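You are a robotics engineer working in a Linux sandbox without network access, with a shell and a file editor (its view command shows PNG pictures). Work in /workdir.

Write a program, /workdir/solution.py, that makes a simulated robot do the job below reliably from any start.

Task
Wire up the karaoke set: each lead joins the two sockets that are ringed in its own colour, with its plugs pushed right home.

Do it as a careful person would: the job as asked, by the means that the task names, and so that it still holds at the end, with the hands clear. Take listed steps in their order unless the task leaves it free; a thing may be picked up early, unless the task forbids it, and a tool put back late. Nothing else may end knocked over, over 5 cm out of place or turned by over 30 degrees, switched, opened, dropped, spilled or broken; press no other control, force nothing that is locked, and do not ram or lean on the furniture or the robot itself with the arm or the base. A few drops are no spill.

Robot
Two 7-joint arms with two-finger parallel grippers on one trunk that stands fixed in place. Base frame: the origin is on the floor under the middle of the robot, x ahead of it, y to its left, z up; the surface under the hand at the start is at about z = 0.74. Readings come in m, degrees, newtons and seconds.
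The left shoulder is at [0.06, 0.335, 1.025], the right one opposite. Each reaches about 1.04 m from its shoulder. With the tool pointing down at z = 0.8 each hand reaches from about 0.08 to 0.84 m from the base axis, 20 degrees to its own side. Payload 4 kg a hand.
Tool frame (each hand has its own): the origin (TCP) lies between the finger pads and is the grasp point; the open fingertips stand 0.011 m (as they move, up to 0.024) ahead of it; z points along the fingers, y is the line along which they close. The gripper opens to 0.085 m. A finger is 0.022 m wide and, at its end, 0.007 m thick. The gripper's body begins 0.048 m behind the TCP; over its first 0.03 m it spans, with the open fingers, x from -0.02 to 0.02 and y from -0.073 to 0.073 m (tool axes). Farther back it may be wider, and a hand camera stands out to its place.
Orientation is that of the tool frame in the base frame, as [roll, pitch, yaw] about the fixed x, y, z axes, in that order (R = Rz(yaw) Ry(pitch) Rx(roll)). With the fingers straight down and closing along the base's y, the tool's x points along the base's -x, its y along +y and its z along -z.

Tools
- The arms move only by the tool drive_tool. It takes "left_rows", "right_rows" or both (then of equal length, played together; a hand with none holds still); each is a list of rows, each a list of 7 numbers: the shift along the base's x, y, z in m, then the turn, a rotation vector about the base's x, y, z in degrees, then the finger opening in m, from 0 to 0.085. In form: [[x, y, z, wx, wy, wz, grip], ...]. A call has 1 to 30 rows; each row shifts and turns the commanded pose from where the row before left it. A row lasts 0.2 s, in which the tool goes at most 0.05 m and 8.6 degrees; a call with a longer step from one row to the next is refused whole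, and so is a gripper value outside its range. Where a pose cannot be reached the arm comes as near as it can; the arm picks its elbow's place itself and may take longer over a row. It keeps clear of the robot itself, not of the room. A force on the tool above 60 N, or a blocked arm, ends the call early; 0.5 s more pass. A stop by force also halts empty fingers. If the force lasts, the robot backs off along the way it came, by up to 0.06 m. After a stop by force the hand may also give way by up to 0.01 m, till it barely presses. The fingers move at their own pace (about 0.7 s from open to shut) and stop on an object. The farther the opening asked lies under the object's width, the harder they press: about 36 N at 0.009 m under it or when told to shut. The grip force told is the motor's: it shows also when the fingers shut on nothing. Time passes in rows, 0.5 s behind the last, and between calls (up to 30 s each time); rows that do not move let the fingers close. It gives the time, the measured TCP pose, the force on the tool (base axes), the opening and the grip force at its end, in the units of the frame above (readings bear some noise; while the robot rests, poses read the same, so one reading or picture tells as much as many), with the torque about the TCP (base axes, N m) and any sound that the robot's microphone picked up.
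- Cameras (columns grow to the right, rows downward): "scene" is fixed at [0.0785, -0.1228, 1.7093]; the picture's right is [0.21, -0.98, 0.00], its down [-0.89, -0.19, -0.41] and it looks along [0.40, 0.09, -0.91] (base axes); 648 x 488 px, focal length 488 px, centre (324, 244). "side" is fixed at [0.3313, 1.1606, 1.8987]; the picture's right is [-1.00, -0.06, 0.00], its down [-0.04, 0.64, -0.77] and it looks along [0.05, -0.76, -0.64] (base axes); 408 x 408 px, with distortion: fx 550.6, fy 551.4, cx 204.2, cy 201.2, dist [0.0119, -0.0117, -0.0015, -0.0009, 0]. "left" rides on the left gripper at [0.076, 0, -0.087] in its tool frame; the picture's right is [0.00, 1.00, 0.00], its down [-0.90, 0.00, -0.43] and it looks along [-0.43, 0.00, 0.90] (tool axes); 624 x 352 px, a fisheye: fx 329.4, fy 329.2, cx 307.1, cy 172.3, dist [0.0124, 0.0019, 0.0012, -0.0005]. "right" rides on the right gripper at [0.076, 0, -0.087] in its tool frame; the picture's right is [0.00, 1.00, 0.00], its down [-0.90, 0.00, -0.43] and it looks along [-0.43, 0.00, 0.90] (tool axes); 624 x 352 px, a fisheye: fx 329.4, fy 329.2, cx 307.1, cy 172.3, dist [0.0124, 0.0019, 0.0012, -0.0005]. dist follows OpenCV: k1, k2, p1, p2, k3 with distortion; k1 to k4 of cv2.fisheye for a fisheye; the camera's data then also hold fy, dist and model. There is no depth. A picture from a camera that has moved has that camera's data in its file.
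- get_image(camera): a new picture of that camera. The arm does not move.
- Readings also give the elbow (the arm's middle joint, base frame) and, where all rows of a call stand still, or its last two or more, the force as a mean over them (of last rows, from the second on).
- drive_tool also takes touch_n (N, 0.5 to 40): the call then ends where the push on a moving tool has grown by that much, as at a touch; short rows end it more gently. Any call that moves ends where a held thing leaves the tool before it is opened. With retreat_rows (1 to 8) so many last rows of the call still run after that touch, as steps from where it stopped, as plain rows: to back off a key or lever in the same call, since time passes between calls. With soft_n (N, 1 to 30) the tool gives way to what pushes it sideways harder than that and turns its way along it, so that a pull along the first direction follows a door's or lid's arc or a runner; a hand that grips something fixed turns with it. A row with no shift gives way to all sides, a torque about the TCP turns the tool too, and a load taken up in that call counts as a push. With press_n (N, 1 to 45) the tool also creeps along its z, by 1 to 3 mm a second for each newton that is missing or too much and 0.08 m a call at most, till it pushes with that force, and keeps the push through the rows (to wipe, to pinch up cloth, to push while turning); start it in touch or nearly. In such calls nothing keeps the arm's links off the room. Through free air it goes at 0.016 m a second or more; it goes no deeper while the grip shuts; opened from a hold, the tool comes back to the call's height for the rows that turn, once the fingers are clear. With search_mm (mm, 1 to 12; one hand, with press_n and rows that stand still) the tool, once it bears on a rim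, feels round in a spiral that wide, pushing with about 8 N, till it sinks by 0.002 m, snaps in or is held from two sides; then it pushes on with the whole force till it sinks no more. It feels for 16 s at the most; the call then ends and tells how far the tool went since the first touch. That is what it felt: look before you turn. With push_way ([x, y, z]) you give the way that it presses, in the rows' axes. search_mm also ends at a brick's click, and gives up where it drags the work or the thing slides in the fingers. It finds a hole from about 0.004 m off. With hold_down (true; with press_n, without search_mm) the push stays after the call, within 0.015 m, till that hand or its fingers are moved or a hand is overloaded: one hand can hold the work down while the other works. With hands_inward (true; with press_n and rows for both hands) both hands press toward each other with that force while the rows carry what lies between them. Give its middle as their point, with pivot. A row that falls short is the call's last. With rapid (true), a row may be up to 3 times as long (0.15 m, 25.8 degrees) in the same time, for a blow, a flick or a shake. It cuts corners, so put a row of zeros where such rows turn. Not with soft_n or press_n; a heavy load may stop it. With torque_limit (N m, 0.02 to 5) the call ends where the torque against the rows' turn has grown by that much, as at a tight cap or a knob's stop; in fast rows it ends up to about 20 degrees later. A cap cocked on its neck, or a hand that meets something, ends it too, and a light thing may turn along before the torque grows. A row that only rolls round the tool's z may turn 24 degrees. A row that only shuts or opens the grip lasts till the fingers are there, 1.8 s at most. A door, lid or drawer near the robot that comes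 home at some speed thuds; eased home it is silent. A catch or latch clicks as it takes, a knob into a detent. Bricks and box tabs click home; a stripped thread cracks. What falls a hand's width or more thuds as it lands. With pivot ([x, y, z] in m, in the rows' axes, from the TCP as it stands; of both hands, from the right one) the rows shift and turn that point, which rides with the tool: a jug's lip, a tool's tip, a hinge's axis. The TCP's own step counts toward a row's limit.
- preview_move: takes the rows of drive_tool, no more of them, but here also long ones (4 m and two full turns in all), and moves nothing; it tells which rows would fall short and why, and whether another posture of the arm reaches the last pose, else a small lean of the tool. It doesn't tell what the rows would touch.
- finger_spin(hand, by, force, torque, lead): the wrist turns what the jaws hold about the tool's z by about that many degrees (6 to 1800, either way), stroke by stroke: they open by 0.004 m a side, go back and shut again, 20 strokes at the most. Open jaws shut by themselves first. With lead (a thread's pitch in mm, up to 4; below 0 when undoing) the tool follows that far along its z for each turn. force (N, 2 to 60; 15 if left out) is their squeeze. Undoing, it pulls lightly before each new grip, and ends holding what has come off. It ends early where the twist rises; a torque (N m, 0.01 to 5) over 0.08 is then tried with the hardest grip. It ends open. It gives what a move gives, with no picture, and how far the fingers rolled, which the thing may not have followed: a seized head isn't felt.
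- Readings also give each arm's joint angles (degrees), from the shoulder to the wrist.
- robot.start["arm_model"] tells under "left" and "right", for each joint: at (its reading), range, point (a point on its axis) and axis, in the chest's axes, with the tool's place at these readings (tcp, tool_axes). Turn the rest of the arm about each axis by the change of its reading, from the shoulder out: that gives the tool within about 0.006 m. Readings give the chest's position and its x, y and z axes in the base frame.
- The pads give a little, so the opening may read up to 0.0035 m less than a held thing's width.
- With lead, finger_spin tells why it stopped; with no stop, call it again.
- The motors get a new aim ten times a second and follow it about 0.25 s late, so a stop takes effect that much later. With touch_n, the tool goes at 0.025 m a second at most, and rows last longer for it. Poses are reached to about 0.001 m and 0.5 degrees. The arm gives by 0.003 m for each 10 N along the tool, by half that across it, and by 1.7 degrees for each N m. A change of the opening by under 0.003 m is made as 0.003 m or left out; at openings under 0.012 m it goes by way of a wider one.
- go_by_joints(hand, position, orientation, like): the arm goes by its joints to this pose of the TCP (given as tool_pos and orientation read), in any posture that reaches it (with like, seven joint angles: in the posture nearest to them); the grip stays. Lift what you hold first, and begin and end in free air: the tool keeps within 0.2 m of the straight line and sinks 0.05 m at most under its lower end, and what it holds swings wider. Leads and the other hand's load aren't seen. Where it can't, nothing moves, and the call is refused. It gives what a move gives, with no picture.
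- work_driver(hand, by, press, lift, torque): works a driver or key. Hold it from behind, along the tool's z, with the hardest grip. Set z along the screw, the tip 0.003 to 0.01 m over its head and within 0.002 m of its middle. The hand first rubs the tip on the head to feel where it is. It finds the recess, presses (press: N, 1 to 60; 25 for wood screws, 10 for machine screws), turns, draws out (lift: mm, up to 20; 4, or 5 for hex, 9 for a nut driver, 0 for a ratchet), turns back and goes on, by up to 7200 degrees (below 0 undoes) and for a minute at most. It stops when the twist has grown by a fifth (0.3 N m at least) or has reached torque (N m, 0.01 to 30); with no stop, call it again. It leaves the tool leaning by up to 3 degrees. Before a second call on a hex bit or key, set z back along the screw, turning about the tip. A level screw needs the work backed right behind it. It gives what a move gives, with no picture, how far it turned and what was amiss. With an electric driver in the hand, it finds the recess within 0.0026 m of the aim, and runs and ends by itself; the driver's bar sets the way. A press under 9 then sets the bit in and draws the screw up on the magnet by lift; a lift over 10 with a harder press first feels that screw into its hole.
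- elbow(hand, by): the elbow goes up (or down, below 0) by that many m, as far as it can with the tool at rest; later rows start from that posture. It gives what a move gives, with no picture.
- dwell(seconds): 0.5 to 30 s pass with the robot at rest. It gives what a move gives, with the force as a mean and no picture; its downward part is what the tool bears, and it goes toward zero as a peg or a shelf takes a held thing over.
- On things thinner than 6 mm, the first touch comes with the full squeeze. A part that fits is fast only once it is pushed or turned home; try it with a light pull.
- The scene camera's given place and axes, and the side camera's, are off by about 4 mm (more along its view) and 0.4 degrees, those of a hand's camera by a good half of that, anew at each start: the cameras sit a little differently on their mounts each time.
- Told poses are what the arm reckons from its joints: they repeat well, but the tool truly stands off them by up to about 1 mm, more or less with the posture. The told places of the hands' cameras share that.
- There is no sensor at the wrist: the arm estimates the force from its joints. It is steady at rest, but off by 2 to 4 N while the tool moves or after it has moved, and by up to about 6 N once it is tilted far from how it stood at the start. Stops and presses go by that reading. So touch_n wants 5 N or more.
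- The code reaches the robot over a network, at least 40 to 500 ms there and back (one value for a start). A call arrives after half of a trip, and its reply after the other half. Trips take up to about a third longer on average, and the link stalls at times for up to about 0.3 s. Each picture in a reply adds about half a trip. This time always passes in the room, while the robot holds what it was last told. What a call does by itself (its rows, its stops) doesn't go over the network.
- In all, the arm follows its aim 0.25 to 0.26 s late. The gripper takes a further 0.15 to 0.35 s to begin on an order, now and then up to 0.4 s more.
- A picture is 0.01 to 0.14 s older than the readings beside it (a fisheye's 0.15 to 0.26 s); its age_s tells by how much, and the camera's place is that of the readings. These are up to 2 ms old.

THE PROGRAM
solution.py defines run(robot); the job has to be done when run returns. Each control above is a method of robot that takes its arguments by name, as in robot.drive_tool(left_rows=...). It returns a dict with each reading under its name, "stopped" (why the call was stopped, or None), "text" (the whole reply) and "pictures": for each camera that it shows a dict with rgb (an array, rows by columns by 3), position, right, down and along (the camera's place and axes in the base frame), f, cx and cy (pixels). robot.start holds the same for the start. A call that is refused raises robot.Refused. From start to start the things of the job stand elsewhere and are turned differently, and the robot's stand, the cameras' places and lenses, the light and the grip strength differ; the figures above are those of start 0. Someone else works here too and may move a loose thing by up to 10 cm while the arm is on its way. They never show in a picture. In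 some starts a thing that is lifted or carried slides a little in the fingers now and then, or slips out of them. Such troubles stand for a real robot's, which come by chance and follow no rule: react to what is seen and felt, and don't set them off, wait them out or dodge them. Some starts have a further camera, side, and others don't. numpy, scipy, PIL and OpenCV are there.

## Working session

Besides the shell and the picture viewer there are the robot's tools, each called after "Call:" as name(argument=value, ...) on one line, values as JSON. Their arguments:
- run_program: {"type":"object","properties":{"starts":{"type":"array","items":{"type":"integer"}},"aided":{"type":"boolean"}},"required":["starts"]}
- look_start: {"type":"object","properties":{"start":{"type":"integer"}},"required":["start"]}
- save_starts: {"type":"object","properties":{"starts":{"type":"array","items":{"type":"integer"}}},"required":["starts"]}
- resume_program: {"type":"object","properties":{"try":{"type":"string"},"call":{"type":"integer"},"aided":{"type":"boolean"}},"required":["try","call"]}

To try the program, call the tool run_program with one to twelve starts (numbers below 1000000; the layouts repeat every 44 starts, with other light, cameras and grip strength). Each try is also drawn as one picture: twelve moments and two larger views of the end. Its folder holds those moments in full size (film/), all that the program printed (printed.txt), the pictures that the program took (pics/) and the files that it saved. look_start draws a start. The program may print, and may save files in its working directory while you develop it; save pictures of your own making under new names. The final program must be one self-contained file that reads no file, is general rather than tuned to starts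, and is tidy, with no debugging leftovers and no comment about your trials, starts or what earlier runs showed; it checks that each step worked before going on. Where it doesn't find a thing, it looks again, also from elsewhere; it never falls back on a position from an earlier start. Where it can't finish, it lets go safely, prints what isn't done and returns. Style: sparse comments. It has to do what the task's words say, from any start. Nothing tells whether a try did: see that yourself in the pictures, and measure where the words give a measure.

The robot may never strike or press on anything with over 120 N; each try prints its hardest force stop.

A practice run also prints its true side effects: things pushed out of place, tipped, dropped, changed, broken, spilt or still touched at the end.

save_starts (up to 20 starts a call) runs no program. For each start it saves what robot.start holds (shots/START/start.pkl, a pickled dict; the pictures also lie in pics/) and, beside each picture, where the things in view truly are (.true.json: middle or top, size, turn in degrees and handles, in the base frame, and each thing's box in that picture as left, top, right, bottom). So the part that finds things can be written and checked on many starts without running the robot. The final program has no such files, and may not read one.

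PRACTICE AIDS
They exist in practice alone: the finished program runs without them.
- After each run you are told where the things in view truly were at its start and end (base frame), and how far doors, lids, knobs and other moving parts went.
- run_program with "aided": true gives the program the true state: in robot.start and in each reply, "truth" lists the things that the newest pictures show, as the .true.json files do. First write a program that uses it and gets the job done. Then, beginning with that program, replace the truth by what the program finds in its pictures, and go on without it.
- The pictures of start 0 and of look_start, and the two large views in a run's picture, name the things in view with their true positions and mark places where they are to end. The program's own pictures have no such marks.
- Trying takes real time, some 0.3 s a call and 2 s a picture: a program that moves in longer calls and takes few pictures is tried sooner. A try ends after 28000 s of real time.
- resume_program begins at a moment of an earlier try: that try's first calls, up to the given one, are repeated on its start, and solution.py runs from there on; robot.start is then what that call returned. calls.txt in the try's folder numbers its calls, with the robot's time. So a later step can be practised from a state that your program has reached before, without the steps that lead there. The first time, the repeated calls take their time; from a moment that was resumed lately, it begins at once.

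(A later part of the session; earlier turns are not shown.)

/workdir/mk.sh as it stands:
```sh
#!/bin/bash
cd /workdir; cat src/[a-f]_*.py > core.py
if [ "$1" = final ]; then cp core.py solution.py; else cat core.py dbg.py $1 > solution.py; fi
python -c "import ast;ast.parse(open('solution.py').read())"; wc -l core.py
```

```bash
cd /workdir && cat src/e_bot.py; sed -n 1,270p src/f_job.py
```

```text
# ---------------------------------------------------------------- moving

class Body:
    """The robot's readings and its moves among the things it knows of."""

    def __init__(self, robot):
        self.robot, self.read = robot, dict(robot.start)
        chest = np.array(self.read["chest position"]), np.array(self.read["chest axes"])
        self.arms = {hand: Arm(self.read["arm_model"][hand], *chest) for hand in HANDS}
        self.opening = dict.fromkeys(HANDS, WIDE)
        self.skew = dict.fromkeys(HANDS, 0.0)
        self.held = dict.fromkeys(HANDS)
        self.trail = {hand: [] for hand in HANDS}
        self.random = np.random.default_rng(0)
        self.devices, self.face, self.snapped = [], 0.58, False
        self.wall = (self.arms["right"].balls(self.joints("right"), WIDE)[0, :, 1] - RADII).min() - 0.02

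    def call(self, tool, **arguments):
        try:
            reply = getattr(self.robot, tool)(**arguments)
        except self.robot.Refused as refusal:
            raise Setback(f"{tool} was refused: {refusal}")
        self.read.update(reply)
        self.snapped |= bool(re.search("heard:.*(snap|click)", reply["text"]))
        return reply

    def pose(self, hand):
        axes = Rotation.from_euler("xyz", self.read[hand + "_orientation"], degrees=True).as_matrix()
        return np.array(self.read[hand + "_tool_pos"]), axes, self.opening[hand]

    def joints(self, hand):
        return np.array(self.read[hand + "_joint angles"])

    def force(self, hand):
        return np.array(self.read[hand + "_ft_force"])

    def width(self, hand):
        return self.read[hand + "_grip_width"]

    def holds(self, hand):
        return self.opening[hand] == SHUT and self.width(hand) > 0.0012

    def look(self, hand):
        view = View(self.call("get_image", camera=hand)["pictures"][hand], self.opening[hand] == WIDE)
        view.eye += self.skew[hand] * view.axes[0]
        return view

    def room(self, hand, without=None):
        other = HANDS[1 - HANDS.index(hand)]
        boxes = [box for device in self.devices if device is not without for box in device.boxes()]
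        if not self.devices:
            boxes = [(np.array([self.face + 0.27, 0, TABLE]), 0.0, np.array([0.3, 1.0, 0.26]))]
        return Room(self.arms[hand], boxes, self.wall, self.arms[other].balls(self.joints(other), self.opening[other])[0])

    def drive(self, hand, steps, **options):
        """Runs steps (shift, turn, opening) and returns the last reply."""
        rows = [[*map(float, shift), *map(float, spin), float(opening)] for shift, spin, opening in steps]
        for k in range(0, len(rows), 30):
            self.opening[hand] = rows[k:k + 30][-1][6]
            reply = self.call("drive_tool", **{hand + "_rows": rows[k:k + 30]}, **options)
            if reply["stopped"]:
                break
        return reply

    def line(self, hand, *poses, step=0.03, **options):
        """Goes straight from pose to pose; returns why it stopped early, if it did."""
        path = [self.pose(hand)]
        for pose in poses:
            path += between(path[-1], pose, step, 6.0)
        return self.drive(hand, [(b[0] - a[0], turn_between(a[1], b[1]), b[2]) for a, b in zip(path, path[1:])], **options)["stopped"]

    def glide(self, hand, *poses, step=0.02):
        """Goes straight through free air, and keeps hold of what it carries."""
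        carrying = self.holds(hand)
        stopped = self.line(hand, *poses, step=step)
        if stopped or carrying and not self.holds(hand):
            raise Setback(f"the {hand} hand lost its load or was stopped: {stopped}")

    def grip(self, hand, opening):
        self.held[hand] = None
        self.drive(hand, [(np.zeros(3), np.zeros(3), opening)] * 3)

    def hop(self, hand, q, pose=None):
        """Goes straight by the joints; in halves where the robot refuses the whole swing."""
        start, carrying = self.joints(hand), self.holds(hand)
        place, axes = pose[:2] if pose else (v[0] for v in self.arms[hand].fk(q)[:2])
        angles = Rotation.from_matrix(axes).as_euler("xyz", degrees=True)
        reply = None
        if self.arms[hand].swing(start, q) < 0.15:
            try:
                reply = self.call("go_by_joints", hand=hand, position=place.tolist(), orientation=angles.tolist(), like=q.tolist())
            except Setback:
                if np.abs(q - start).max() < 15:
                    raise
        if reply is None:
            self.hop(hand, (start + q) / 2)
            self.hop(hand, q, pose)
        elif reply["stopped"] or carrying and not self.holds(hand):
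            raise Setback(f"the {hand} arm lost its load or was stopped: {reply['stopped']}")

    def travel(self, hand, ways, without=None, leash=None):
        """Goes to the start of the easiest of the ways (poses, cost), and returns its number."""
        room, onward = self.room(hand), self.room(hand, without)
        carrying = self.holds(hand)
        straight = [room.follow(self.joints(hand)[None], [self.pose(hand)] + poses)[0] + extra for poses, extra in ways]
        found = [] if carrying and min(straight) < 15 else [
            (cost + extra, k, q) for k, (poses, extra) in enumerate(ways) for q, cost in zip(*room.starts(poses, onward))]
        path = None
        if found:
            found.sort(key=lambda f: f[0] + np.linalg.norm(f[2] - self.joints(hand)) / 100)
            costs, numbers, goals = (np.array(column) for column in zip(*found[:24]))
            margins = (0.025, 0.025, 0.05 if carrying else 0.03)
            path, k = room.route(self.joints(hand), goals, costs, self.trail[hand], self.opening[hand], margins, leash, self.random)
        if path is None and np.isinf(min(straight)):
            raise Setback(f"the {hand} arm finds no free way")
        number = int(np.argmin(straight) if path is None else numbers[k])
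        arrival = ways[number][0][0]
        self.trail[hand].append(self.joints(hand))
        if path is None:
            self.glide(hand, arrival, step=0.02)
        else:
            self.trail[hand] += list(path)
            for q in path[:-1]:
                self.hop(hand, q)
            self.hop(hand, path[-1], arrival)
        if abs(arrival[2] - self.opening[hand]) > 0.002:
            self.grip(hand, arrival[2])
        return number


# ---------------------------------------------------------------- the job

class Job(Body):
    def __init__(self, robot):
        super().__init__(robot)
        self.middle, self.edge = 0.0, 0.15
        self.plans = []
        self.tries = dict.fromkeys(COLOURS, 0)
        self.tried = []

    @property
    def sockets(self):
        return [socket for device in self.devices for socket in device.sockets]

    def perch(self, hand, nudge):
        """Takes the hand up to where it is out of the way and its camera looks over the table."""
        y = self.middle + 0.17 if hand == "left" else max(self.middle - 0.25, self.wall + 0.15)
        ways = [([view_pose(np.array([self.face - back, y, TABLE]) + nudge, heading, elevation, height)],
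                 abs(heading) / 4 + abs(elevation - 90) / 6 + abs(0.51 - height) / 0.02)
                for heading in (0, -25 if hand == "left" else 25) for elevation, back in ((90, 0.25), (102, 0.24)) for height in (0.51, 0.44)]
        if min(np.linalg.norm(way[0][0] - self.pose(hand)[0]) for way, _ in ways) > 0.004 or self.opening[hand] != WIDE:
            self.travel(hand, ways)

    def park(self, nudge=(0.0, 0.0, 0.0)):
        first, second = sorted(HANDS, key=lambda hand: self.pose(hand)[0][2])
        try:
            self.perch(first, nudge)
        except Setback:
            self.line(first, shifted(self.pose(first), 0.05 * UP - 0.02 * ahead(0)))
        self.perch(second, nudge)
        self.perch(first, nudge)

    # ------------------------------------------------------------ finding

    def find_row(self):
        """Finds the eight sockets and sorts them into the units of the row."""
        for hand in HANDS:
            self.take_bearings(View(self.robot.start["pictures"][hand]))
        rings = []
        for nudge in ((0.0, 0.0, 0.0), (0.06, 0.08, 0.0), (-0.04, -0.06, 0.0)):
            for hand in HANDS:
                y = max(self.wall + 0.55, -0.1) if hand == "left" else self.wall + 0.23
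                target = np.array([self.face - 0.05, y, SOCKET_Z]) + nudge
                self.travel(hand, [([view_pose(target, heading, elevation, 0.38)], abs(heading) / 8 + abs(elevation - 66) / 6)
                                   for heading in (-20, 0, 20) for elevation in (60, 66, 74, 82)])
                view = self.look(hand)
                rings += [(score * (1.0 - abs(place[1] - view.eye[1])), colour, place, view) for score, colour, place in self.take_bearings(view)]
            if self.sort_rings(rings):
                return
        raise Setback("the sockets were not all found")

    def take_bearings(self, view):
        """Notes where the row stands and where the table ends, and returns the rings in view."""
        rings = view.rings((0.4, -0.65), (0.85, 0.45))
        clear = [place[0] for score, _, place in rings if score > 0.6]
        if len(clear) > 2:
            self.face = float(np.percentile(clear, 70))
        if view.eye[1] < 0:
            self.wall = Plan(view, (self.face - 0.28, -0.8), (self.face - 0.07, view.eye[1] + 0.1), TABLE, 0.002).edge(1, 0.3) or self.wall
        return rings

    def sort_rings(self, rings):
        best = []
        for ring in sorted(rings, key=lambda r: -r[0]):
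            if all(np.linalg.norm(ring[2] - r[2]) > 0.035 for r in best) and sum(r[1] == ring[1] for r in best) < 2:
                best.append(ring)
        if len(best) < 8:
            return False
        best.sort(key=lambda r: -r[2][1])
        devices = karaoke_set()
        for device in devices:
            own = [best.pop(0) for _ in device.offsets]
            device.sockets = [Socket(device, ring[1], offset) for ring, offset in zip(own, device.offsets)]
            device.locate(own[0][3], [(socket, ring[2]) for socket, ring in zip(device.sockets, own)])
            if any(np.linalg.norm(socket.place - ring[2]) > 0.01 for socket, ring in zip(device.sockets, own)):
                return False
        self.devices = devices
        self.face, self.middle = max(d.place[0] for d in devices[1:3]), devices[1].place[1]
        for device in devices:
            device.backed = abs(device.heading) < 1.0 and self.face - device.place[0] < 0.003
        return True

    def sight(self, view, device, doubt):
        """Locates a unit anew if the view shows its free sockets."""
        rings = []
        for socket in device.sockets:
            found = [] if socket.filled else view.rings(socket.place - doubt, socket.place + doubt)
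            found = [place for score, colour, place in found if colour == socket.colour and score > 0.55
                     and all(np.linalg.norm(place - s.place) > 0.015 for s in self.sockets if s.device is not device)]
            rings += [(socket, place) for place in found[:1]]
        if rings:
            device.locate(view, rings)
        return len(rings)

    def look_for(self, hand, device):
        for doubt, stray in ((0.07, 0.0), (0.13, 6.0), (0.13, 12.0)):
            self.travel(hand, [([view_pose(device.place, heading, elevation, distance + stray / 150)],
                                abs(heading) / 10 + ((elevation - 55) / 8) ** 2 + distance / 0.05 + self.random.uniform(0, stray))
                               for heading in (-20, 0, 20) for elevation in (55, 63, 71) for distance in (0.22, 0.28, 0.36)])
            if self.sight(self.look(hand), device, doubt):
                return
        raise Setback(f"the {device.name} is not to be found")

    def survey(self, nudge):
        """The loose plugs, as both hands see them from above."""
        plugs, self.plans = [], []
        self.park(nudge)
        for hand in HANDS:
            view = self.look(hand)
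            if hand == "left":
                self.edge = Plan(view, (0.1, view.eye[1] - 0.25), (self.face - 0.07, view.eye[1] + 0.1), TABLE, 0.002).edge(0, 0.65) or self.edge
            plan = Plan(view, (self.edge - 0.03, max(self.wall, view.eye[1] - 0.42)), (self.face + 0.02, view.eye[1] + 0.42), TABLE + 0.007)
            self.plans.append(plan)
            for plug in self.loose(plan):
                plug.plan = plan
                plug.failures = sum(p.colour == plug.colour and np.linalg.norm(p.middle - plug.middle) < 0.012 for p in self.tried)
                plug.rank = plug.score - 0.3 * abs(plug.middle[1] - view.eye[1]) - 0.06 * plug.failures
                plugs.append(plug)
        plugs.sort(key=lambda p: -p.rank)
        plugs = [p for k, p in enumerate(plugs) if p.score > 0.47 and all(np.linalg.norm(p.middle - q.middle) > 0.014 for q in plugs[:k])]
        return [p for colour in COLOURS for p in [q for q in plugs if q.colour == colour][:len(self.free(colour))]]

    def loose(self, plan):
        seated = [(s.colour, plan.view.onto(s.place - BODY / 2 * ahead(s.device.heading), plan.z)) for s in self.sockets if s.filled]
        return [p for p in plan.plugs() if p.middle[0] > self.edge - 0.005 and not any(d.hides(p.middle) for d in self.devices)
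                and all(colour != p.colour or np.linalg.norm(p.middle - place) > 0.018 for colour, place in seated)]

    def free(self, colour):
        return [s for s in self.sockets if s.colour == colour and not s.filled]

    @property
    def order(self):
        """The leads as their sockets lie from right to left."""
        return sorted(COLOURS, key=lambda colour: sum(s.place[1] for s in self.sockets if s.colour == colour))

    @property
    def finished(self):
        return [colour for colour in COLOURS if not self.free(colour)]

    def arched(self, colours, x, y, margin):
        """Which places lie under the arches that these leads make once they are plugged in."""
        under = np.zeros(np.shape(x), bool)
        for colour in colours:
            left, right = (s.place[1] for s in self.sockets if s.colour == colour)
            under |= ((self.face - x) / (0.24 + margin)) ** 4 + ((2 * y - left - right) / (left - right + 2 * margin)) ** 2 < 1
        return under

    def buried(self, colour, poses, colours, margin):
        """How much of a plug at each pose lies under the arches of those leads."""
        return self.arched(colours, *spread(poses, strip(-0.04, BODY / 2 + PIN[colour], 0, 0, 0.006)), margin).mean(1)

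    # ------------------------------------------------------------ backing the units

    def back_up(self, device):
        """Slides a unit square against the rail behind the row, which then takes the push of the plugs."""
        hand = "left" if device.place[1] > self.middle - 0.05 else "right"
        short = np.inf
        for pushes in range(6):
            self.look_for(hand, device)
            before, short = short, self.face - device.place[0]
            if abs(device.heading) < 1.5 and (short < (0.005 if pushes else 0.002) or pushes > 1 and before - short < 0.002):
                break
            ways = [(device.push_path(self.face + DEPTH, self.wall, tilt, roll), 2 * k + abs(roll) / 4)
                    for roll in ROLLS[:5] for k, tilt in enumerate(device.push_tilts)]
            if not any(len(self.room(hand).starts(poses, self.room(hand, device))[0]) for poses, _ in ways):
                self.park()
                hand = HANDS[1 - HANDS.index(hand)]
            poses = ways[self.travel(hand, ways, without=device)][0]
            self.line(hand, poses[1])
            self.line(hand, *poses[2:-1], step=0.006, touch_n=32)
            self.line(hand, shifted(self.pose(hand), (poses[-1][0][0] - self.pose(hand)[0][0] + 0.03) * ahead(0)),
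                      step=0.005, touch_n=30 if pushes else 22)
            place, axes, opening = self.pose(hand)
            device.place[:2], device.heading = place[:2] + 0.02 * ahead(0)[:2], 0.0
            self.line(hand, (place - 0.03 * ahead(0), axes, opening), (place - 0.04 * ahead(0) + 0.05 * UP, axes, opening))
        device.backed = True
        if abs(device.heading) < 2.0:
            device.heading = 0.0

    # ------------------------------------------------------------ picking

    def way_down(self, pose):
        """The look from above, the way to the grasp, and the lift."""
        look = shifted(pose, 0.06 * UP - 0.03 * pose[1][:, 2], WIDE)
        across = pose[1][:, 1]
        look = shifted(look, min(0.0, self.face - 0.11 - look[0][0]) * (ahead(0) + 0.5 * abs(across[0]) * np.cross(UP, across)))
        return [look, shifted(pose, 0.04 * UP), pose, shifted(pose, 0.07 * UP, SHUT)]

    def choose(self, plug):
        """The easiest hand, tilt, socket and roll for the plug, if there are any."""
        sockets = sorted(self.free(plug.colour), key=lambda s: s.place @ ahead(plug.heading))
        least, best = np.inf, None
        for hand in HANDS:
            room = self.room(hand)
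            for tilt in TILTS:
                down = self.way_down(grasp_pose(plug, tilt))
                grasp, hold = room.effort(down), Hold(plug, down[2])
                for k, socket in enumerate(sockets):
                    for roll in ROLLS:
                        extra = abs(tilt - 45) / 15 + 6 * k + abs(roll) / 10 + 4 * (hand == "left" and socket is self.sockets[-1])
                        if grasp + extra < least:
                            way = hold.way_in(socket, roll)
                            apart = max(grasp, room.effort(way)) + extra
                            cost = min(apart + 5, room.effort(down + way) + extra) if apart < least else np.inf
                            if cost < least:
                                least, best = cost, (hand, tilt, socket, roll)
        return best

    def find_again(self, hand, plug):
        plan = Plan(self.look(hand), plug.middle - 0.13, plug.middle + 0.13, TABLE + RADIUS[plug.colour], 0.0007)
        near = [p for p in self.loose(plan) if p.colour == plug.colour and p.score > 0.45]
        found = min(near, key=lambda p: np.linalg.norm(p.middle - plug.middle), default=None)
        if found is None or np.linalg.norm(found.middle - plug.middle) > 0.025 or abs(wrap(found.heading - plug.heading)) > 20:
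            raise Setback(f"the {plug.colour} plug is not where it was")
        found.plan = plan
        return found

    def crossed(self, plug):
        """Whether a plugged-in lead runs across the plug or close by it."""
        return plug.plan.share(self.finished, plug.pose, both(strip(-0.045, BODY / 2 + PIN[plug.colour], 0.006, 0.016))) > 0.02

    def clear(self, plug, daring):
        """Whether the fingers can take the plug alone; when daring, they may nudge loose things aside."""
        return not self.crossed(plug) and plug.plan.clutter(plug.colour, plug.pose, RADIUS[plug.colour]) < (0.3 if daring else 0.03)

    def pinch(self, hand, pose):
        """Comes down on the table and shuts the fingers."""
        self.grip(hand, pose[2])
        if self.line(hand, shifted(pose, 0.04 * UP), shifted(pose, 0.014 * UP)):
            raise Setback("the hand was stopped on its way down")
        self.line(hand, pose, step=0.005, touch_n=9)
        if self.pose(hand)[0][2] > pose[0][2] + 0.0025:
            raise Setback("the fingers came down on something")
        self.grip(hand, SHUT)

    def pick(self, plug, daring, hand, tilt, socket, roll):
        down = self.way_down(grasp_pose(plug, tilt))
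        self.travel(hand, [(down + Hold(plug, down[2]).way_in(socket, roll), 0), (down, 8)])
        plug = self.find_again(hand, plug)
        if not self.clear(plug, daring):
            raise Setback(f"a cable lies too near the {plug.colour} plug")
        self.pinch(hand, grasp_pose(plug, tilt))
        if abs(self.width(hand) - 2 * RADIUS[plug.colour]) > 0.002:
            raise Setback(f"the fingers did not get the {plug.colour} plug alone")
        self.held[hand] = Hold(plug, self.pose(hand))
        self.skew[hand] = self.look(hand).finger_offset()
        self.free_pin(hand, plug)
        self.glide(hand, shifted(self.pose(hand), 0.07 * UP))

    def free_pin(self, hand, plug):
        """Draws the pin from under any cable that lies across it, which would else be caught in the socket."""
        if plug.plan.covered(plug):
            here = self.pose(hand)
            back = shifted(here, 0.003 * UP - (PIN[plug.colour] + 0.015) * ahead(plug.heading))
            if np.isinf(self.room(hand).follow(self.joints(hand)[None], [here, back, shifted(back, 0.07 * UP)])[0]):
                raise Setback(f"a cable lies across the pin of the {plug.colour} plug")
            self.glide(hand, shifted(here, 0.002 * UP), back, step=0.008)

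    def mate(self, colour):
        """Where the lead's other end is plugged in, if it is."""
        return next((s.place for s in self.sockets if s.colour == colour and s.filled), None)

    def spots(self, hold, away):
        """Poses at which the held plug might be laid, best first, with their costs."""
        plug, colour = hold.plug, hold.colour
        spots = grid(np.arange(self.face - 0.1, self.edge + 0.06, -0.015), np.arange(self.wall + 0.12, self.middle + 0.28, 0.015), span(80, 40))
        rests = spots * [1, 1, 0.5] + [0, 0, plug.heading]
        move = spots[:, :2] - plug.middle[:2]
```

```bash
cd /workdir && sed -n 270,560p src/f_job.py; cat dbg.py; cat lg.sh
```

```text
        move = spots[:, :2] - plug.middle[:2]
        far = np.linalg.norm(move, axis=1)
        zone = both(strip(-0.04, 0.025, 0.0, 0.025, 0.004))
        shown = np.max([plan.read("shown", rests, zone).mean(1) for plan in self.plans], 0)
        crowd = np.max([sum(np.maximum(plan.read(c, rests, zone) - 0.15, 0).mean(1) / (1 + (c == colour)) for c in COLOURS) for plan in self.plans], 0)
        cost = 80 * crowd + 5 * (1 - shown) + 15 * far + 80 * np.maximum(away - far, 0) + ((self.face - 0.16 - spots[:, 0]) / 0.05) ** 2
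        cost += np.abs(spots[:, 2]) / 20 + np.maximum(np.abs(wrap(rests[:, 2])) - 100, 0) / 6 + self.random.uniform(0, 0.5, len(spots))
        cost += 8 * np.abs(spots[:, 1] - np.mean([s.place[1] for s in self.free(colour)]))
        cost += 200 * hold.reach * (far - move @ unit((hold.grasp[0] + 0.024 * hold.grasp[1][:, 2] - plug.middle)[:2]))
        before = set(self.order[:self.order.index(colour)] + self.finished)
        cost += 30 * np.sqrt(self.buried(colour, rests, before, 0.03 + hold.reach / 5))
        way = hold.grasp[0][:2] + np.linspace(0, 1, 8)[:, None, None] * move
        cost += 20 * self.arched(self.finished, way[..., 0], way[..., 1], 0.015).mean(0)
        if self.mate(colour) is not None:
            cost += 100 * np.maximum(np.linalg.norm(spots[:, :2] - self.mate(colour)[:2], axis=1) - 0.28, 0)
        order = np.argsort(cost)
        return zip(spots[order] + [0, 0, plug.heading], rests[order], cost[order] - cost.min())

    def set_down(self, hand, away=0.0):
        """Draws what the hand holds to a free spot where the plug can be taken well, and lets go."""
        hold, here = self.held[hand], self.pose(hand)
        room, ways = self.room(hand), []

        def way(spot):
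            down = hold.laid(spot)
            line = np.linspace(here[0], down[0], 8)
            low = here[0][2] < CABLES + 0.02 and not self.arched(self.finished, line[:, 0], line[:, 1], 0.015).any()
            return [shifted(down, (0.025 if low else 0.07) * UP), down, shifted(down, 0.07 * UP, AJAR)]

        for spot, rest, cost in islice(self.spots(hold, away), 200):
            poses = way(spot)
            straight = room.follow(self.joints(hand)[None], [here] + poses)[0] < 12
            if (straight or len(ways) < 2 and room.effort(poses) < 10) and self.choose(Plug(hold.colour, np.r_[rest[:2], hold.plug.middle[2]], rest[2], 1.0)):
                ways.append((poses, 0 if straight else cost / 4))
                if straight:
                    ways = ways[-1:]
                    break
        ways = ways or [(way(hold.plug.pose), 0)]
        rise = ways[0][0][0][0][2] - here[0][2]
        if rise > 0.01:
            self.glide(hand, shifted(here, rise * UP))
        _, down, up = ways[self.travel(hand, ways, leash=self.mate(hold.colour))][0]
        self.glide(hand, shifted(down, 0.012 * UP))
        self.line(hand, shifted(down, 0.001 * UP), step=0.005, touch_n=9)
        self.grip(hand, AJAR)
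        self.line(hand, up)

    # ------------------------------------------------------------ moving a lead

    def take_lead(self, plug, pieces):
        """Lifts the plug's lead a little by the easiest of its pieces (pose, radius, length of cable to the plug, cost)."""
        colour, options = plug.colour, []
        for k, (piece, radius, _, extra) in enumerate(pieces):
            extra += 60 * plug.plan.clutter(colour, piece, radius) + sum(8 * self.arched(self.finished, *piece[:2], margin) for margin in (0, 0.015, 0.03))
            extra += sum(60 * plug.plan.share(self.finished, piece, grid(span(half, 0.002), span(half, 0.002))) for half in (0.016, 0.03))
            extra += self.random.uniform(0, 1 + 4 * plug.failures)
            options += [(extra + abs(wrap(2 * skew)) / 60 + abs(tilt - 20) / 30, k, tilt, skew)
                        for skew in (0, -25, 25, -45, 45, 180, 155, -155, 135, -135) for tilt in (5, 20, 30, 40)]
        rooms = {hand: self.room(hand) for hand in HANDS}
        least, best = np.inf, None
        for extra, k, tilt, skew in sorted(options):
            down = self.way_down(pinch_pose(*pieces[k][:2], tilt, skew))
            for hand in HANDS if extra < least else ():
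                cost = extra + rooms[hand].effort(down) / 2 + (hand == "left") * (colour in self.order[:2])
                if cost < least:
                    least, best = cost, (hand, k, tilt, skew, down)
        if best is None:
            raise Setback(f"the {colour} lead cannot be reached")
        hand, k, tilt, skew, down = best
        piece, radius, reach, _ = pieces[k]
        self.travel(hand, [(down, 0)])
        if radius > CABLE_RADIUS:
            plug = self.find_again(hand, plug)
            piece = plug.pose
        else:
            piece, fit = Plan(self.look(hand), piece - 0.1, piece + 0.1, TABLE + 0.003, 0.0007).on_cable(colour, piece, 0.012)
            if fit < 0.15:
                raise Setback(f"the {colour} cable is not where it was")
        self.pinch(hand, pinch_pose(piece, radius, tilt, skew))
        if not self.holds(hand):
            raise Setback(f"the fingers missed the {colour} lead")
        self.held[hand] = Hold(plug, self.pose(hand), reach)
        self.glide(hand, shifted(self.pose(hand), 0.025 * UP))
        return hand

    def move_aside(self, plug):
        """Brings a plug that cannot be taken where it lies, or is in another lead's way, to a better place."""
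        self.tried.append(plug)
        trace = plug.plan.trace(plug.colour, plug.pose - 0.032 * ahead(plug.heading), 0.18)
        pieces = [(plug.pose, RADIUS[plug.colour], 0.0, 25 * self.crossed(plug) + 40 * max(0.65 - plug.score, 0))]
        pieces += [(piece, CABLE_RADIUS, 0.03 + 0.01 * k, 4 + 0.4 * k) for k, piece in enumerate(trace[::2]) if piece[0] > self.edge + 0.012]
        self.set_down(self.take_lead(plug, pieces), away=0.05)

    def haul_in(self, colour):
        """Follows a lead as far as it shows, from its socket if it has one, and draws that end out into the open."""
        traces = []
        for plan in self.plans:
            if self.mate(colour) is None:
                starts = [np.r_[spot, heading] for spot in plan.patches(colour) if spot[0] < self.face - 0.03 for heading in range(0, 360, 45)]
            else:
                starts = [np.r_[plan.view.onto(self.mate(colour) - 0.05 * ahead(0), plan.z)[:2], 0.0]]
            for start in starts:
                trace = plan.trace(colour, start, 0.55)
                trace = trace[np.cumprod(trace[:, 0] > self.edge + 0.02) > 0]
                if len(trace) >= 24:
                    traces.append((plan.cable_fit(colour, trace).sum(), plan, trace + [0, 0, 180]))
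        if not traces:
            raise Setback(f"the {colour} cable cannot be followed")
        _, plan, trace = max(traces, key=lambda t: t[0])
        end = Plug(colour, np.r_[trace[-1, :2], plan.z] + 0.03 * ahead(trace[-1, 2]), trace[-1, 2], 1.0)
        end.plan, end.failures = plan, self.tries[colour] // 6
        pieces = [(piece, CABLE_RADIUS, 0.03 + 0.01 * k, 0.4 * abs(k - 4)) for k, piece in enumerate(trace[:20:-2][:14])]
        self.set_down(self.take_lead(end, pieces), away=0.1)

    # ------------------------------------------------------------ plugging

    def push(self, hand, home, way, enough):
        """Pushes toward the home pose, undoing the arm's sag, till the plug snaps in or enough(way left, force)."""
        zero, aim = self.force(hand), self.pose(hand)
        for _ in range(30):
            place, axes, opening = self.pose(hand)
            felt = self.force(hand) - zero
            left, push = (home[0] - place) @ way, -felt @ way
            if self.snapped or enough(left, push):
                break
            aside = felt + push * way
            shift = home[0] - place - left * way + 0.0003 * (aside - np.clip(aside, -4, 4))
            shift += way * (0.003 if push > 2 or left < 0.016 else 0.005)
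            spin = turn_between(axes, home[1])
            aim = aim[0] + shift, turn(spin, 1.0) @ aim[1], opening
            if self.drive(hand, [(shift, spin, opening), (0 * shift, 0 * spin, opening)])["stopped"]:
                return
        place, axes, opening = self.pose(hand)
        shift, spin = 0.9 * (place - aim[0]), 0.9 * turn_between(aim[1], axes)
        self.drive(hand, [(shift / 3, spin / 3, opening)] * 3)

    def push_from_behind(self, hand, socket, gap, low):
        """Takes the half-seated plug by its relief, so that the fingertips bear on the back of its body."""
        way, ways = ahead(socket.device.heading), []
        for tilt in TILTS:
            for roll in ROLLS:
                axes = hand_axes(socket.device.heading, tilt, roll)
                home = socket.place - BODY * way - axes @ [0.011, 0, 0.024] - (low + max(45 - tilt, 0) / 12000) * UP, axes, SHUT
                start = shifted(home, -(gap + 0.005) * way - 0.003 * UP, 0.024)
                ways.append(([shifted(start, 0.05 * UP), start, home], abs(tilt - 45) / 5 + abs(roll) / 10))
        _, start, home = ways[self.travel(hand, ways)][0]
        self.glide(hand, start, step=0.01)
        self.glide(hand, start)
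        self.grip(hand, SHUT)
        if self.holds(hand):
            self.push(hand, home, way, lambda left, push: left < -0.009 or push > 48)

    def check_seat(self, hand, socket):
        """Lets go, backs away and measures how far the plug stands out from home; None if it is not in the socket."""
        way = ahead(socket.device.heading)
        self.grip(hand, AJAR)
        self.line(hand, shifted(self.pose(hand), 0.03 * UP - 0.005 * way), shifted(self.pose(hand), 0.06 * UP - 0.03 * way), step=0.015)
        self.grip(hand, WIDE)
        plan = Plan(self.look(hand), socket.place - [0.16, 0.1, 0], socket.place + [0.02, 0.1, 0], SOCKET_Z, 0.0007)
        return plan.shoulder(socket.colour, socket.place, socket.device.heading)

    def plug_in(self, hand, socket):
        hold, way = self.held[hand], ahead(socket.device.heading)
        roll = ROLLS[self.travel(hand, [(hold.way_in(socket, r), abs(r) / 10) for r in ROLLS], leash=self.mate(socket.colour))]
        self.glide(hand, hold.way_in(socket, roll)[1], step=0.015)
        rings = self.look(hand).rings(socket.place - 0.02, socket.place + 0.02, sheen=1.0)
        found = [place for _, colour, place in rings if colour == socket.colour]
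        if not found or (socket.place - found[0]) @ way > 0.012:
            socket.device.backed = False
            raise Setback(f"{socket} is not where it was")
        socket.device.place += found[0] - socket.place
        home = hold.way_in(socket, roll)[2]
        self.glide(hand, shifted(home, -(PIN[socket.colour] + 0.008) * way), step=0.006)
        self.snapped, entry = False, np.inf if socket.missed else 0.75 * PIN[socket.colour]
        # The pin has to enter lightly, and the fingers must not slide along the plug onto the panel.
        self.push(hand, home, way, lambda left, push: left < 0 or push > (14 if left > entry else min(32, 18 + 2500 * left)))
        socket.missed = not self.snapped and (home[0] - self.pose(hand)[0]) @ way > entry
        if socket.missed:
            self.glide(hand, shifted(self.pose(hand), -0.025 * way))
            raise Setback(f"the pin met the panel beside {socket}")
        self.press_home(hand, socket)

    def press_home(self, hand, socket):
        """Checks the plug in the socket, and pushes it again as long as it has not snapped in."""
        gap = self.check_seat(hand, socket)
        socket.filled = False
        try:
            for low in (0.0, 0.0015, -0.001, 0.0025):
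                if not self.snapped and gap is not None:
                    self.push_from_behind(hand, socket, gap, low)
                    gap = self.check_seat(hand, socket)
        finally:
            socket.home, socket.filled = self.snapped, self.snapped or gap is not None
        if not socket.filled:
            socket.device.backed = False
            raise Setback(f"the plug missed {socket}")

    def inspect(self):
        """Looks along the row for sockets that have come empty again."""
        for hand, devices in zip(HANDS, (self.devices[:2], self.devices[2:])):
            self.park()
            sockets = [socket for device in devices for socket in device.sockets]
            middle = np.mean([socket.place for socket in sockets], 0)
            self.travel(hand, [([view_pose(middle, heading, elevation, 0.33)], abs(heading) / 10 + (elevation - 63) / 6)
                               for heading in (-20, 0, 20) for elevation in (63, 71, 79)])
            view = self.look(hand)
            for socket in sockets:
                if any(score > 0.72 and colour == socket.colour for score, colour, _ in view.rings(socket.place - 0.04, socket.place + 0.04)):
                    socket.filled = socket.home = socket.device.backed = False

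    # ------------------------------------------------------------ all of it

    def let_go(self):
        for hand in HANDS:
            if self.holds(hand) and self.held[hand] and self.pose(hand)[0][2] > TABLE + 0.04:
                try:
                    self.line(hand, shifted(self.pose(hand), max(0, TABLE + 0.1 - self.pose(hand)[0][2]) * UP))
                    self.set_down(hand)
                except Setback as setback:
                    print(setback)
            place, axes, _ = self.pose(hand)
            if self.opening[hand] == SHUT:
                self.grip(hand, AJAR)
            if place[2] < TABLE + 0.1:
                self.line(hand, shifted(self.pose(hand), 0.06 * UP - 0.02 * axes[:, 2]))

    def next_step(self):
        if not self.devices:
            self.find_row()
        for device in sorted(self.devices, key=lambda d: (d.tries, d.place[0])):
            if not device.backed and device.tries < 4:
                device.tries += 1
                self.park()
                self.back_up(device)
                device.tries = 0
        colour = min((c for c in self.order if self.free(c)), key=lambda c: self.tries[c] // 12)
        self.tries[colour] += 1
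        plugs = self.survey(self.random.uniform(-0.04, 0.04, 3) * [1, 1, 0] * (self.tries[colour] > 3))
        own = sorted((p for p in plugs if p.colour == colour), key=lambda p: -p.middle[0])
        for plug in plugs if self.tries[colour] < 6 else ():
            if plug.colour != colour and plug.failures < 2 and self.buried(plug.colour, plug.pose, [colour], 0.01)[0]:
                return self.move_aside(plug)
        if not own:
            if self.tries[colour] % 3:
                raise Setback(f"no loose {colour} plug is in sight")
            return self.haul_in(colour)
        if own[-1].middle[0] < self.edge + 0.07:
            own.reverse()
        daring = self.tries[colour] % 2 == 0
        for plug in sorted(own, key=lambda p: not self.clear(p, False)):
            choice = plug.failures % 3 < 2 and self.clear(plug, daring) and self.choose(plug)
            if choice:
                self.tried.append(plug)
                self.pick(plug, daring, *choice)
                self.plug_in(choice[0], choice[2])
                self.tries[colour] = 0
                return
        self.move_aside(min(own, key=lambda p: 0.02 * p.failures + abs(p.middle[0] - self.face + 0.17)))

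    def work(self):
        idle, most = 0, 0
        while idle < 20 and not (self.devices and all(s.filled for s in self.sockets)):
            try:
                self.next_step()
                if all(s.filled for s in self.sockets):
                    self.inspect()
            except Setback as setback:
                print(setback)
                self.let_go()
            done = sum(s.filled for s in self.sockets)
            idle, most = 0 if done > most else idle + 1, max(done, most)
        try:
            self.park()
        except Setback as setback:
            print(setback)
        if not self.devices:
            print("Not done: nothing is plugged in.")
        for socket in self.sockets:
            if not socket.home:
                print(f"Not done: {socket} " + ("has its plug only part way in." if socket.filled else "is still empty."))


def run(robot):
    Job(robot).work()


# ======== debug wrapper ========
import pickle as _pk, time as _tm, traceback as _tb, builtins as _bi
np.set_printoptions(precision=4, suppress=True, linewidth=200)
_LOG = []; _ST = []; _F = open('log.txt', 'w'); _TRUTH = {}
def _w(*a): _bi.print(*a, file=_F, flush=True)
_short = []
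def print(*a):
    _w('!!', *a); _short.append(' '.join(map(str, a))[:90])
_call = Body.call
def _c(self, tool, **k):
    r = _call(self, tool, **k); self.n = getattr(self, 'n', 0) + 1
    h = k.get('hand') or k.get('camera') or ('left' if 'left_rows' in k else 'right')
    tag = '>'.join(_ST)
    if tool == 'get_image':
        pic = dict(r['pictures'][h]); pic['rgb'] = cv2.imencode('.png', pic['rgb'])[1]
        _LOG.append((self.n, tag, h, pic, {a: b for a, b in self.read.items() if a not in ('pictures', 'arm_model', 'truth')}, r.get('truth')))
        _w(self.n, tag, 'PIC', len(_LOG) - 1, h)
    elif h in HANDS:
        L = self.read
        ex = [l for l in r['text'].split('\n') if l.split(':')[0] not in self.robot.start and 'allow a turn' not in l and 'so far' not in l and 'mean force' not in l]
        _w(self.n, tag, h[0], tool[:2], 't', L['clock'], L[h + '_tool_pos'], L[h + '_orientation'], 'F', L[h + '_ft_force'], 'g', L[h + '_grip_width'], L[h + '_grip_force'],
           ([round(x) for x in L[h + '_joint angles']], round(float(np.abs(self.joints(h) - k['like']).max()), 1)) if tool[:2] == 'go' else '', r['stopped'] or '', ex or '')
    return r
Body.call = _c
def _d(v):
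    if isinstance(v, Plug): return f'<{v.colour} {v.front[:2].round(4).tolist()} h{v.heading:.0f} s{v.score:.2f}>'
    if isinstance(v, Device): return f'<{v.name} {v.place[:2].round(4).tolist()} h{v.heading:.1f}>'
    if isinstance(v, Socket): return f'<{v.colour}@{v.device.name} {v.place[:2].round(4).tolist()}>'
    if isinstance(v, (list, tuple)): return '[' + ' '.join(_d(x) for x in v) + ']' if len(v) < 12 else '..'
    if isinstance(v, float): return f'{v:.4f}'
    return str(v) if isinstance(v, (str, int, bool, type(None))) else '_'
def _wrap(name):
    f = getattr(Job, name)
    def g(self, *a, **k):
        _ST.append(name); t = _tm.process_time(); name == 'choose' or _w('+', name, _d(a))
        try:
            r = f(self, *a, **k)
            if not (name == 'choose' and 'set_down' in _ST): _w('-', name, _d(self.snapped if name.startswith('push') else r), _d([x for x in a if isinstance(x, (Device, Socket))]), f'cpu {_tm.process_time() - t:.1f}',
               (_d(self.devices), 'wall', round(self.wall, 3), 'edge', round(self.edge, 3)) if name == 'find_row' else '', self.skew if name == 'pick' else '')
            if name == 'push_from_behind': _short.append(f'behind {self.snapped}')
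            return r
        finally: _ST.pop()
    setattr(Job, name, g)
for _n in 'find_row sight survey back_up choose look_at pick push push_from_behind plug_in let_go move_aside haul_in take_lead find_again set_down check_seat inspect'.split():
    if hasattr(Job, _n): _wrap(_n)
_run = run
def run(robot):
    try: _run(robot)
    except Exception: _w(_tb.format_exc()); _short.append('CRASH ' + _tb.format_exc()[-300:])
    _pk.dump(_LOG, open('log.pkl', 'wb'))
    _bi.print(' | '.join(_short)[:700], f'cpu {_tm.process_time():.0f}')
#!/bin/bash
grep -E '^(!!|- (survey|choose|push_f|find_row|back_up|take_lead|haul_in|check_seat)|\+ move_aside|Traceback|  File|\w*Error)|thud|above 60|blocked' runs/$1/log.txt | sed -E 's/ cpu [0-9.]+//; s/ \[\]//; s/(0\.[0-9]{3})[0-9]/\1/g; s/0\././g; s/<(yellow|white|red|blue) \[/<\1[/g; s/yellow/y/g; s/white/w/g; s/blue/b/g' | cut -c1-${2:-170}
```

```bash
cd /workdir && cp -r src src_030 && ./mk.sh && ls runs | tail -5
```

```text
1363 core.py
028_start55
028_start56
028_start57
029_start50
030_start56
```

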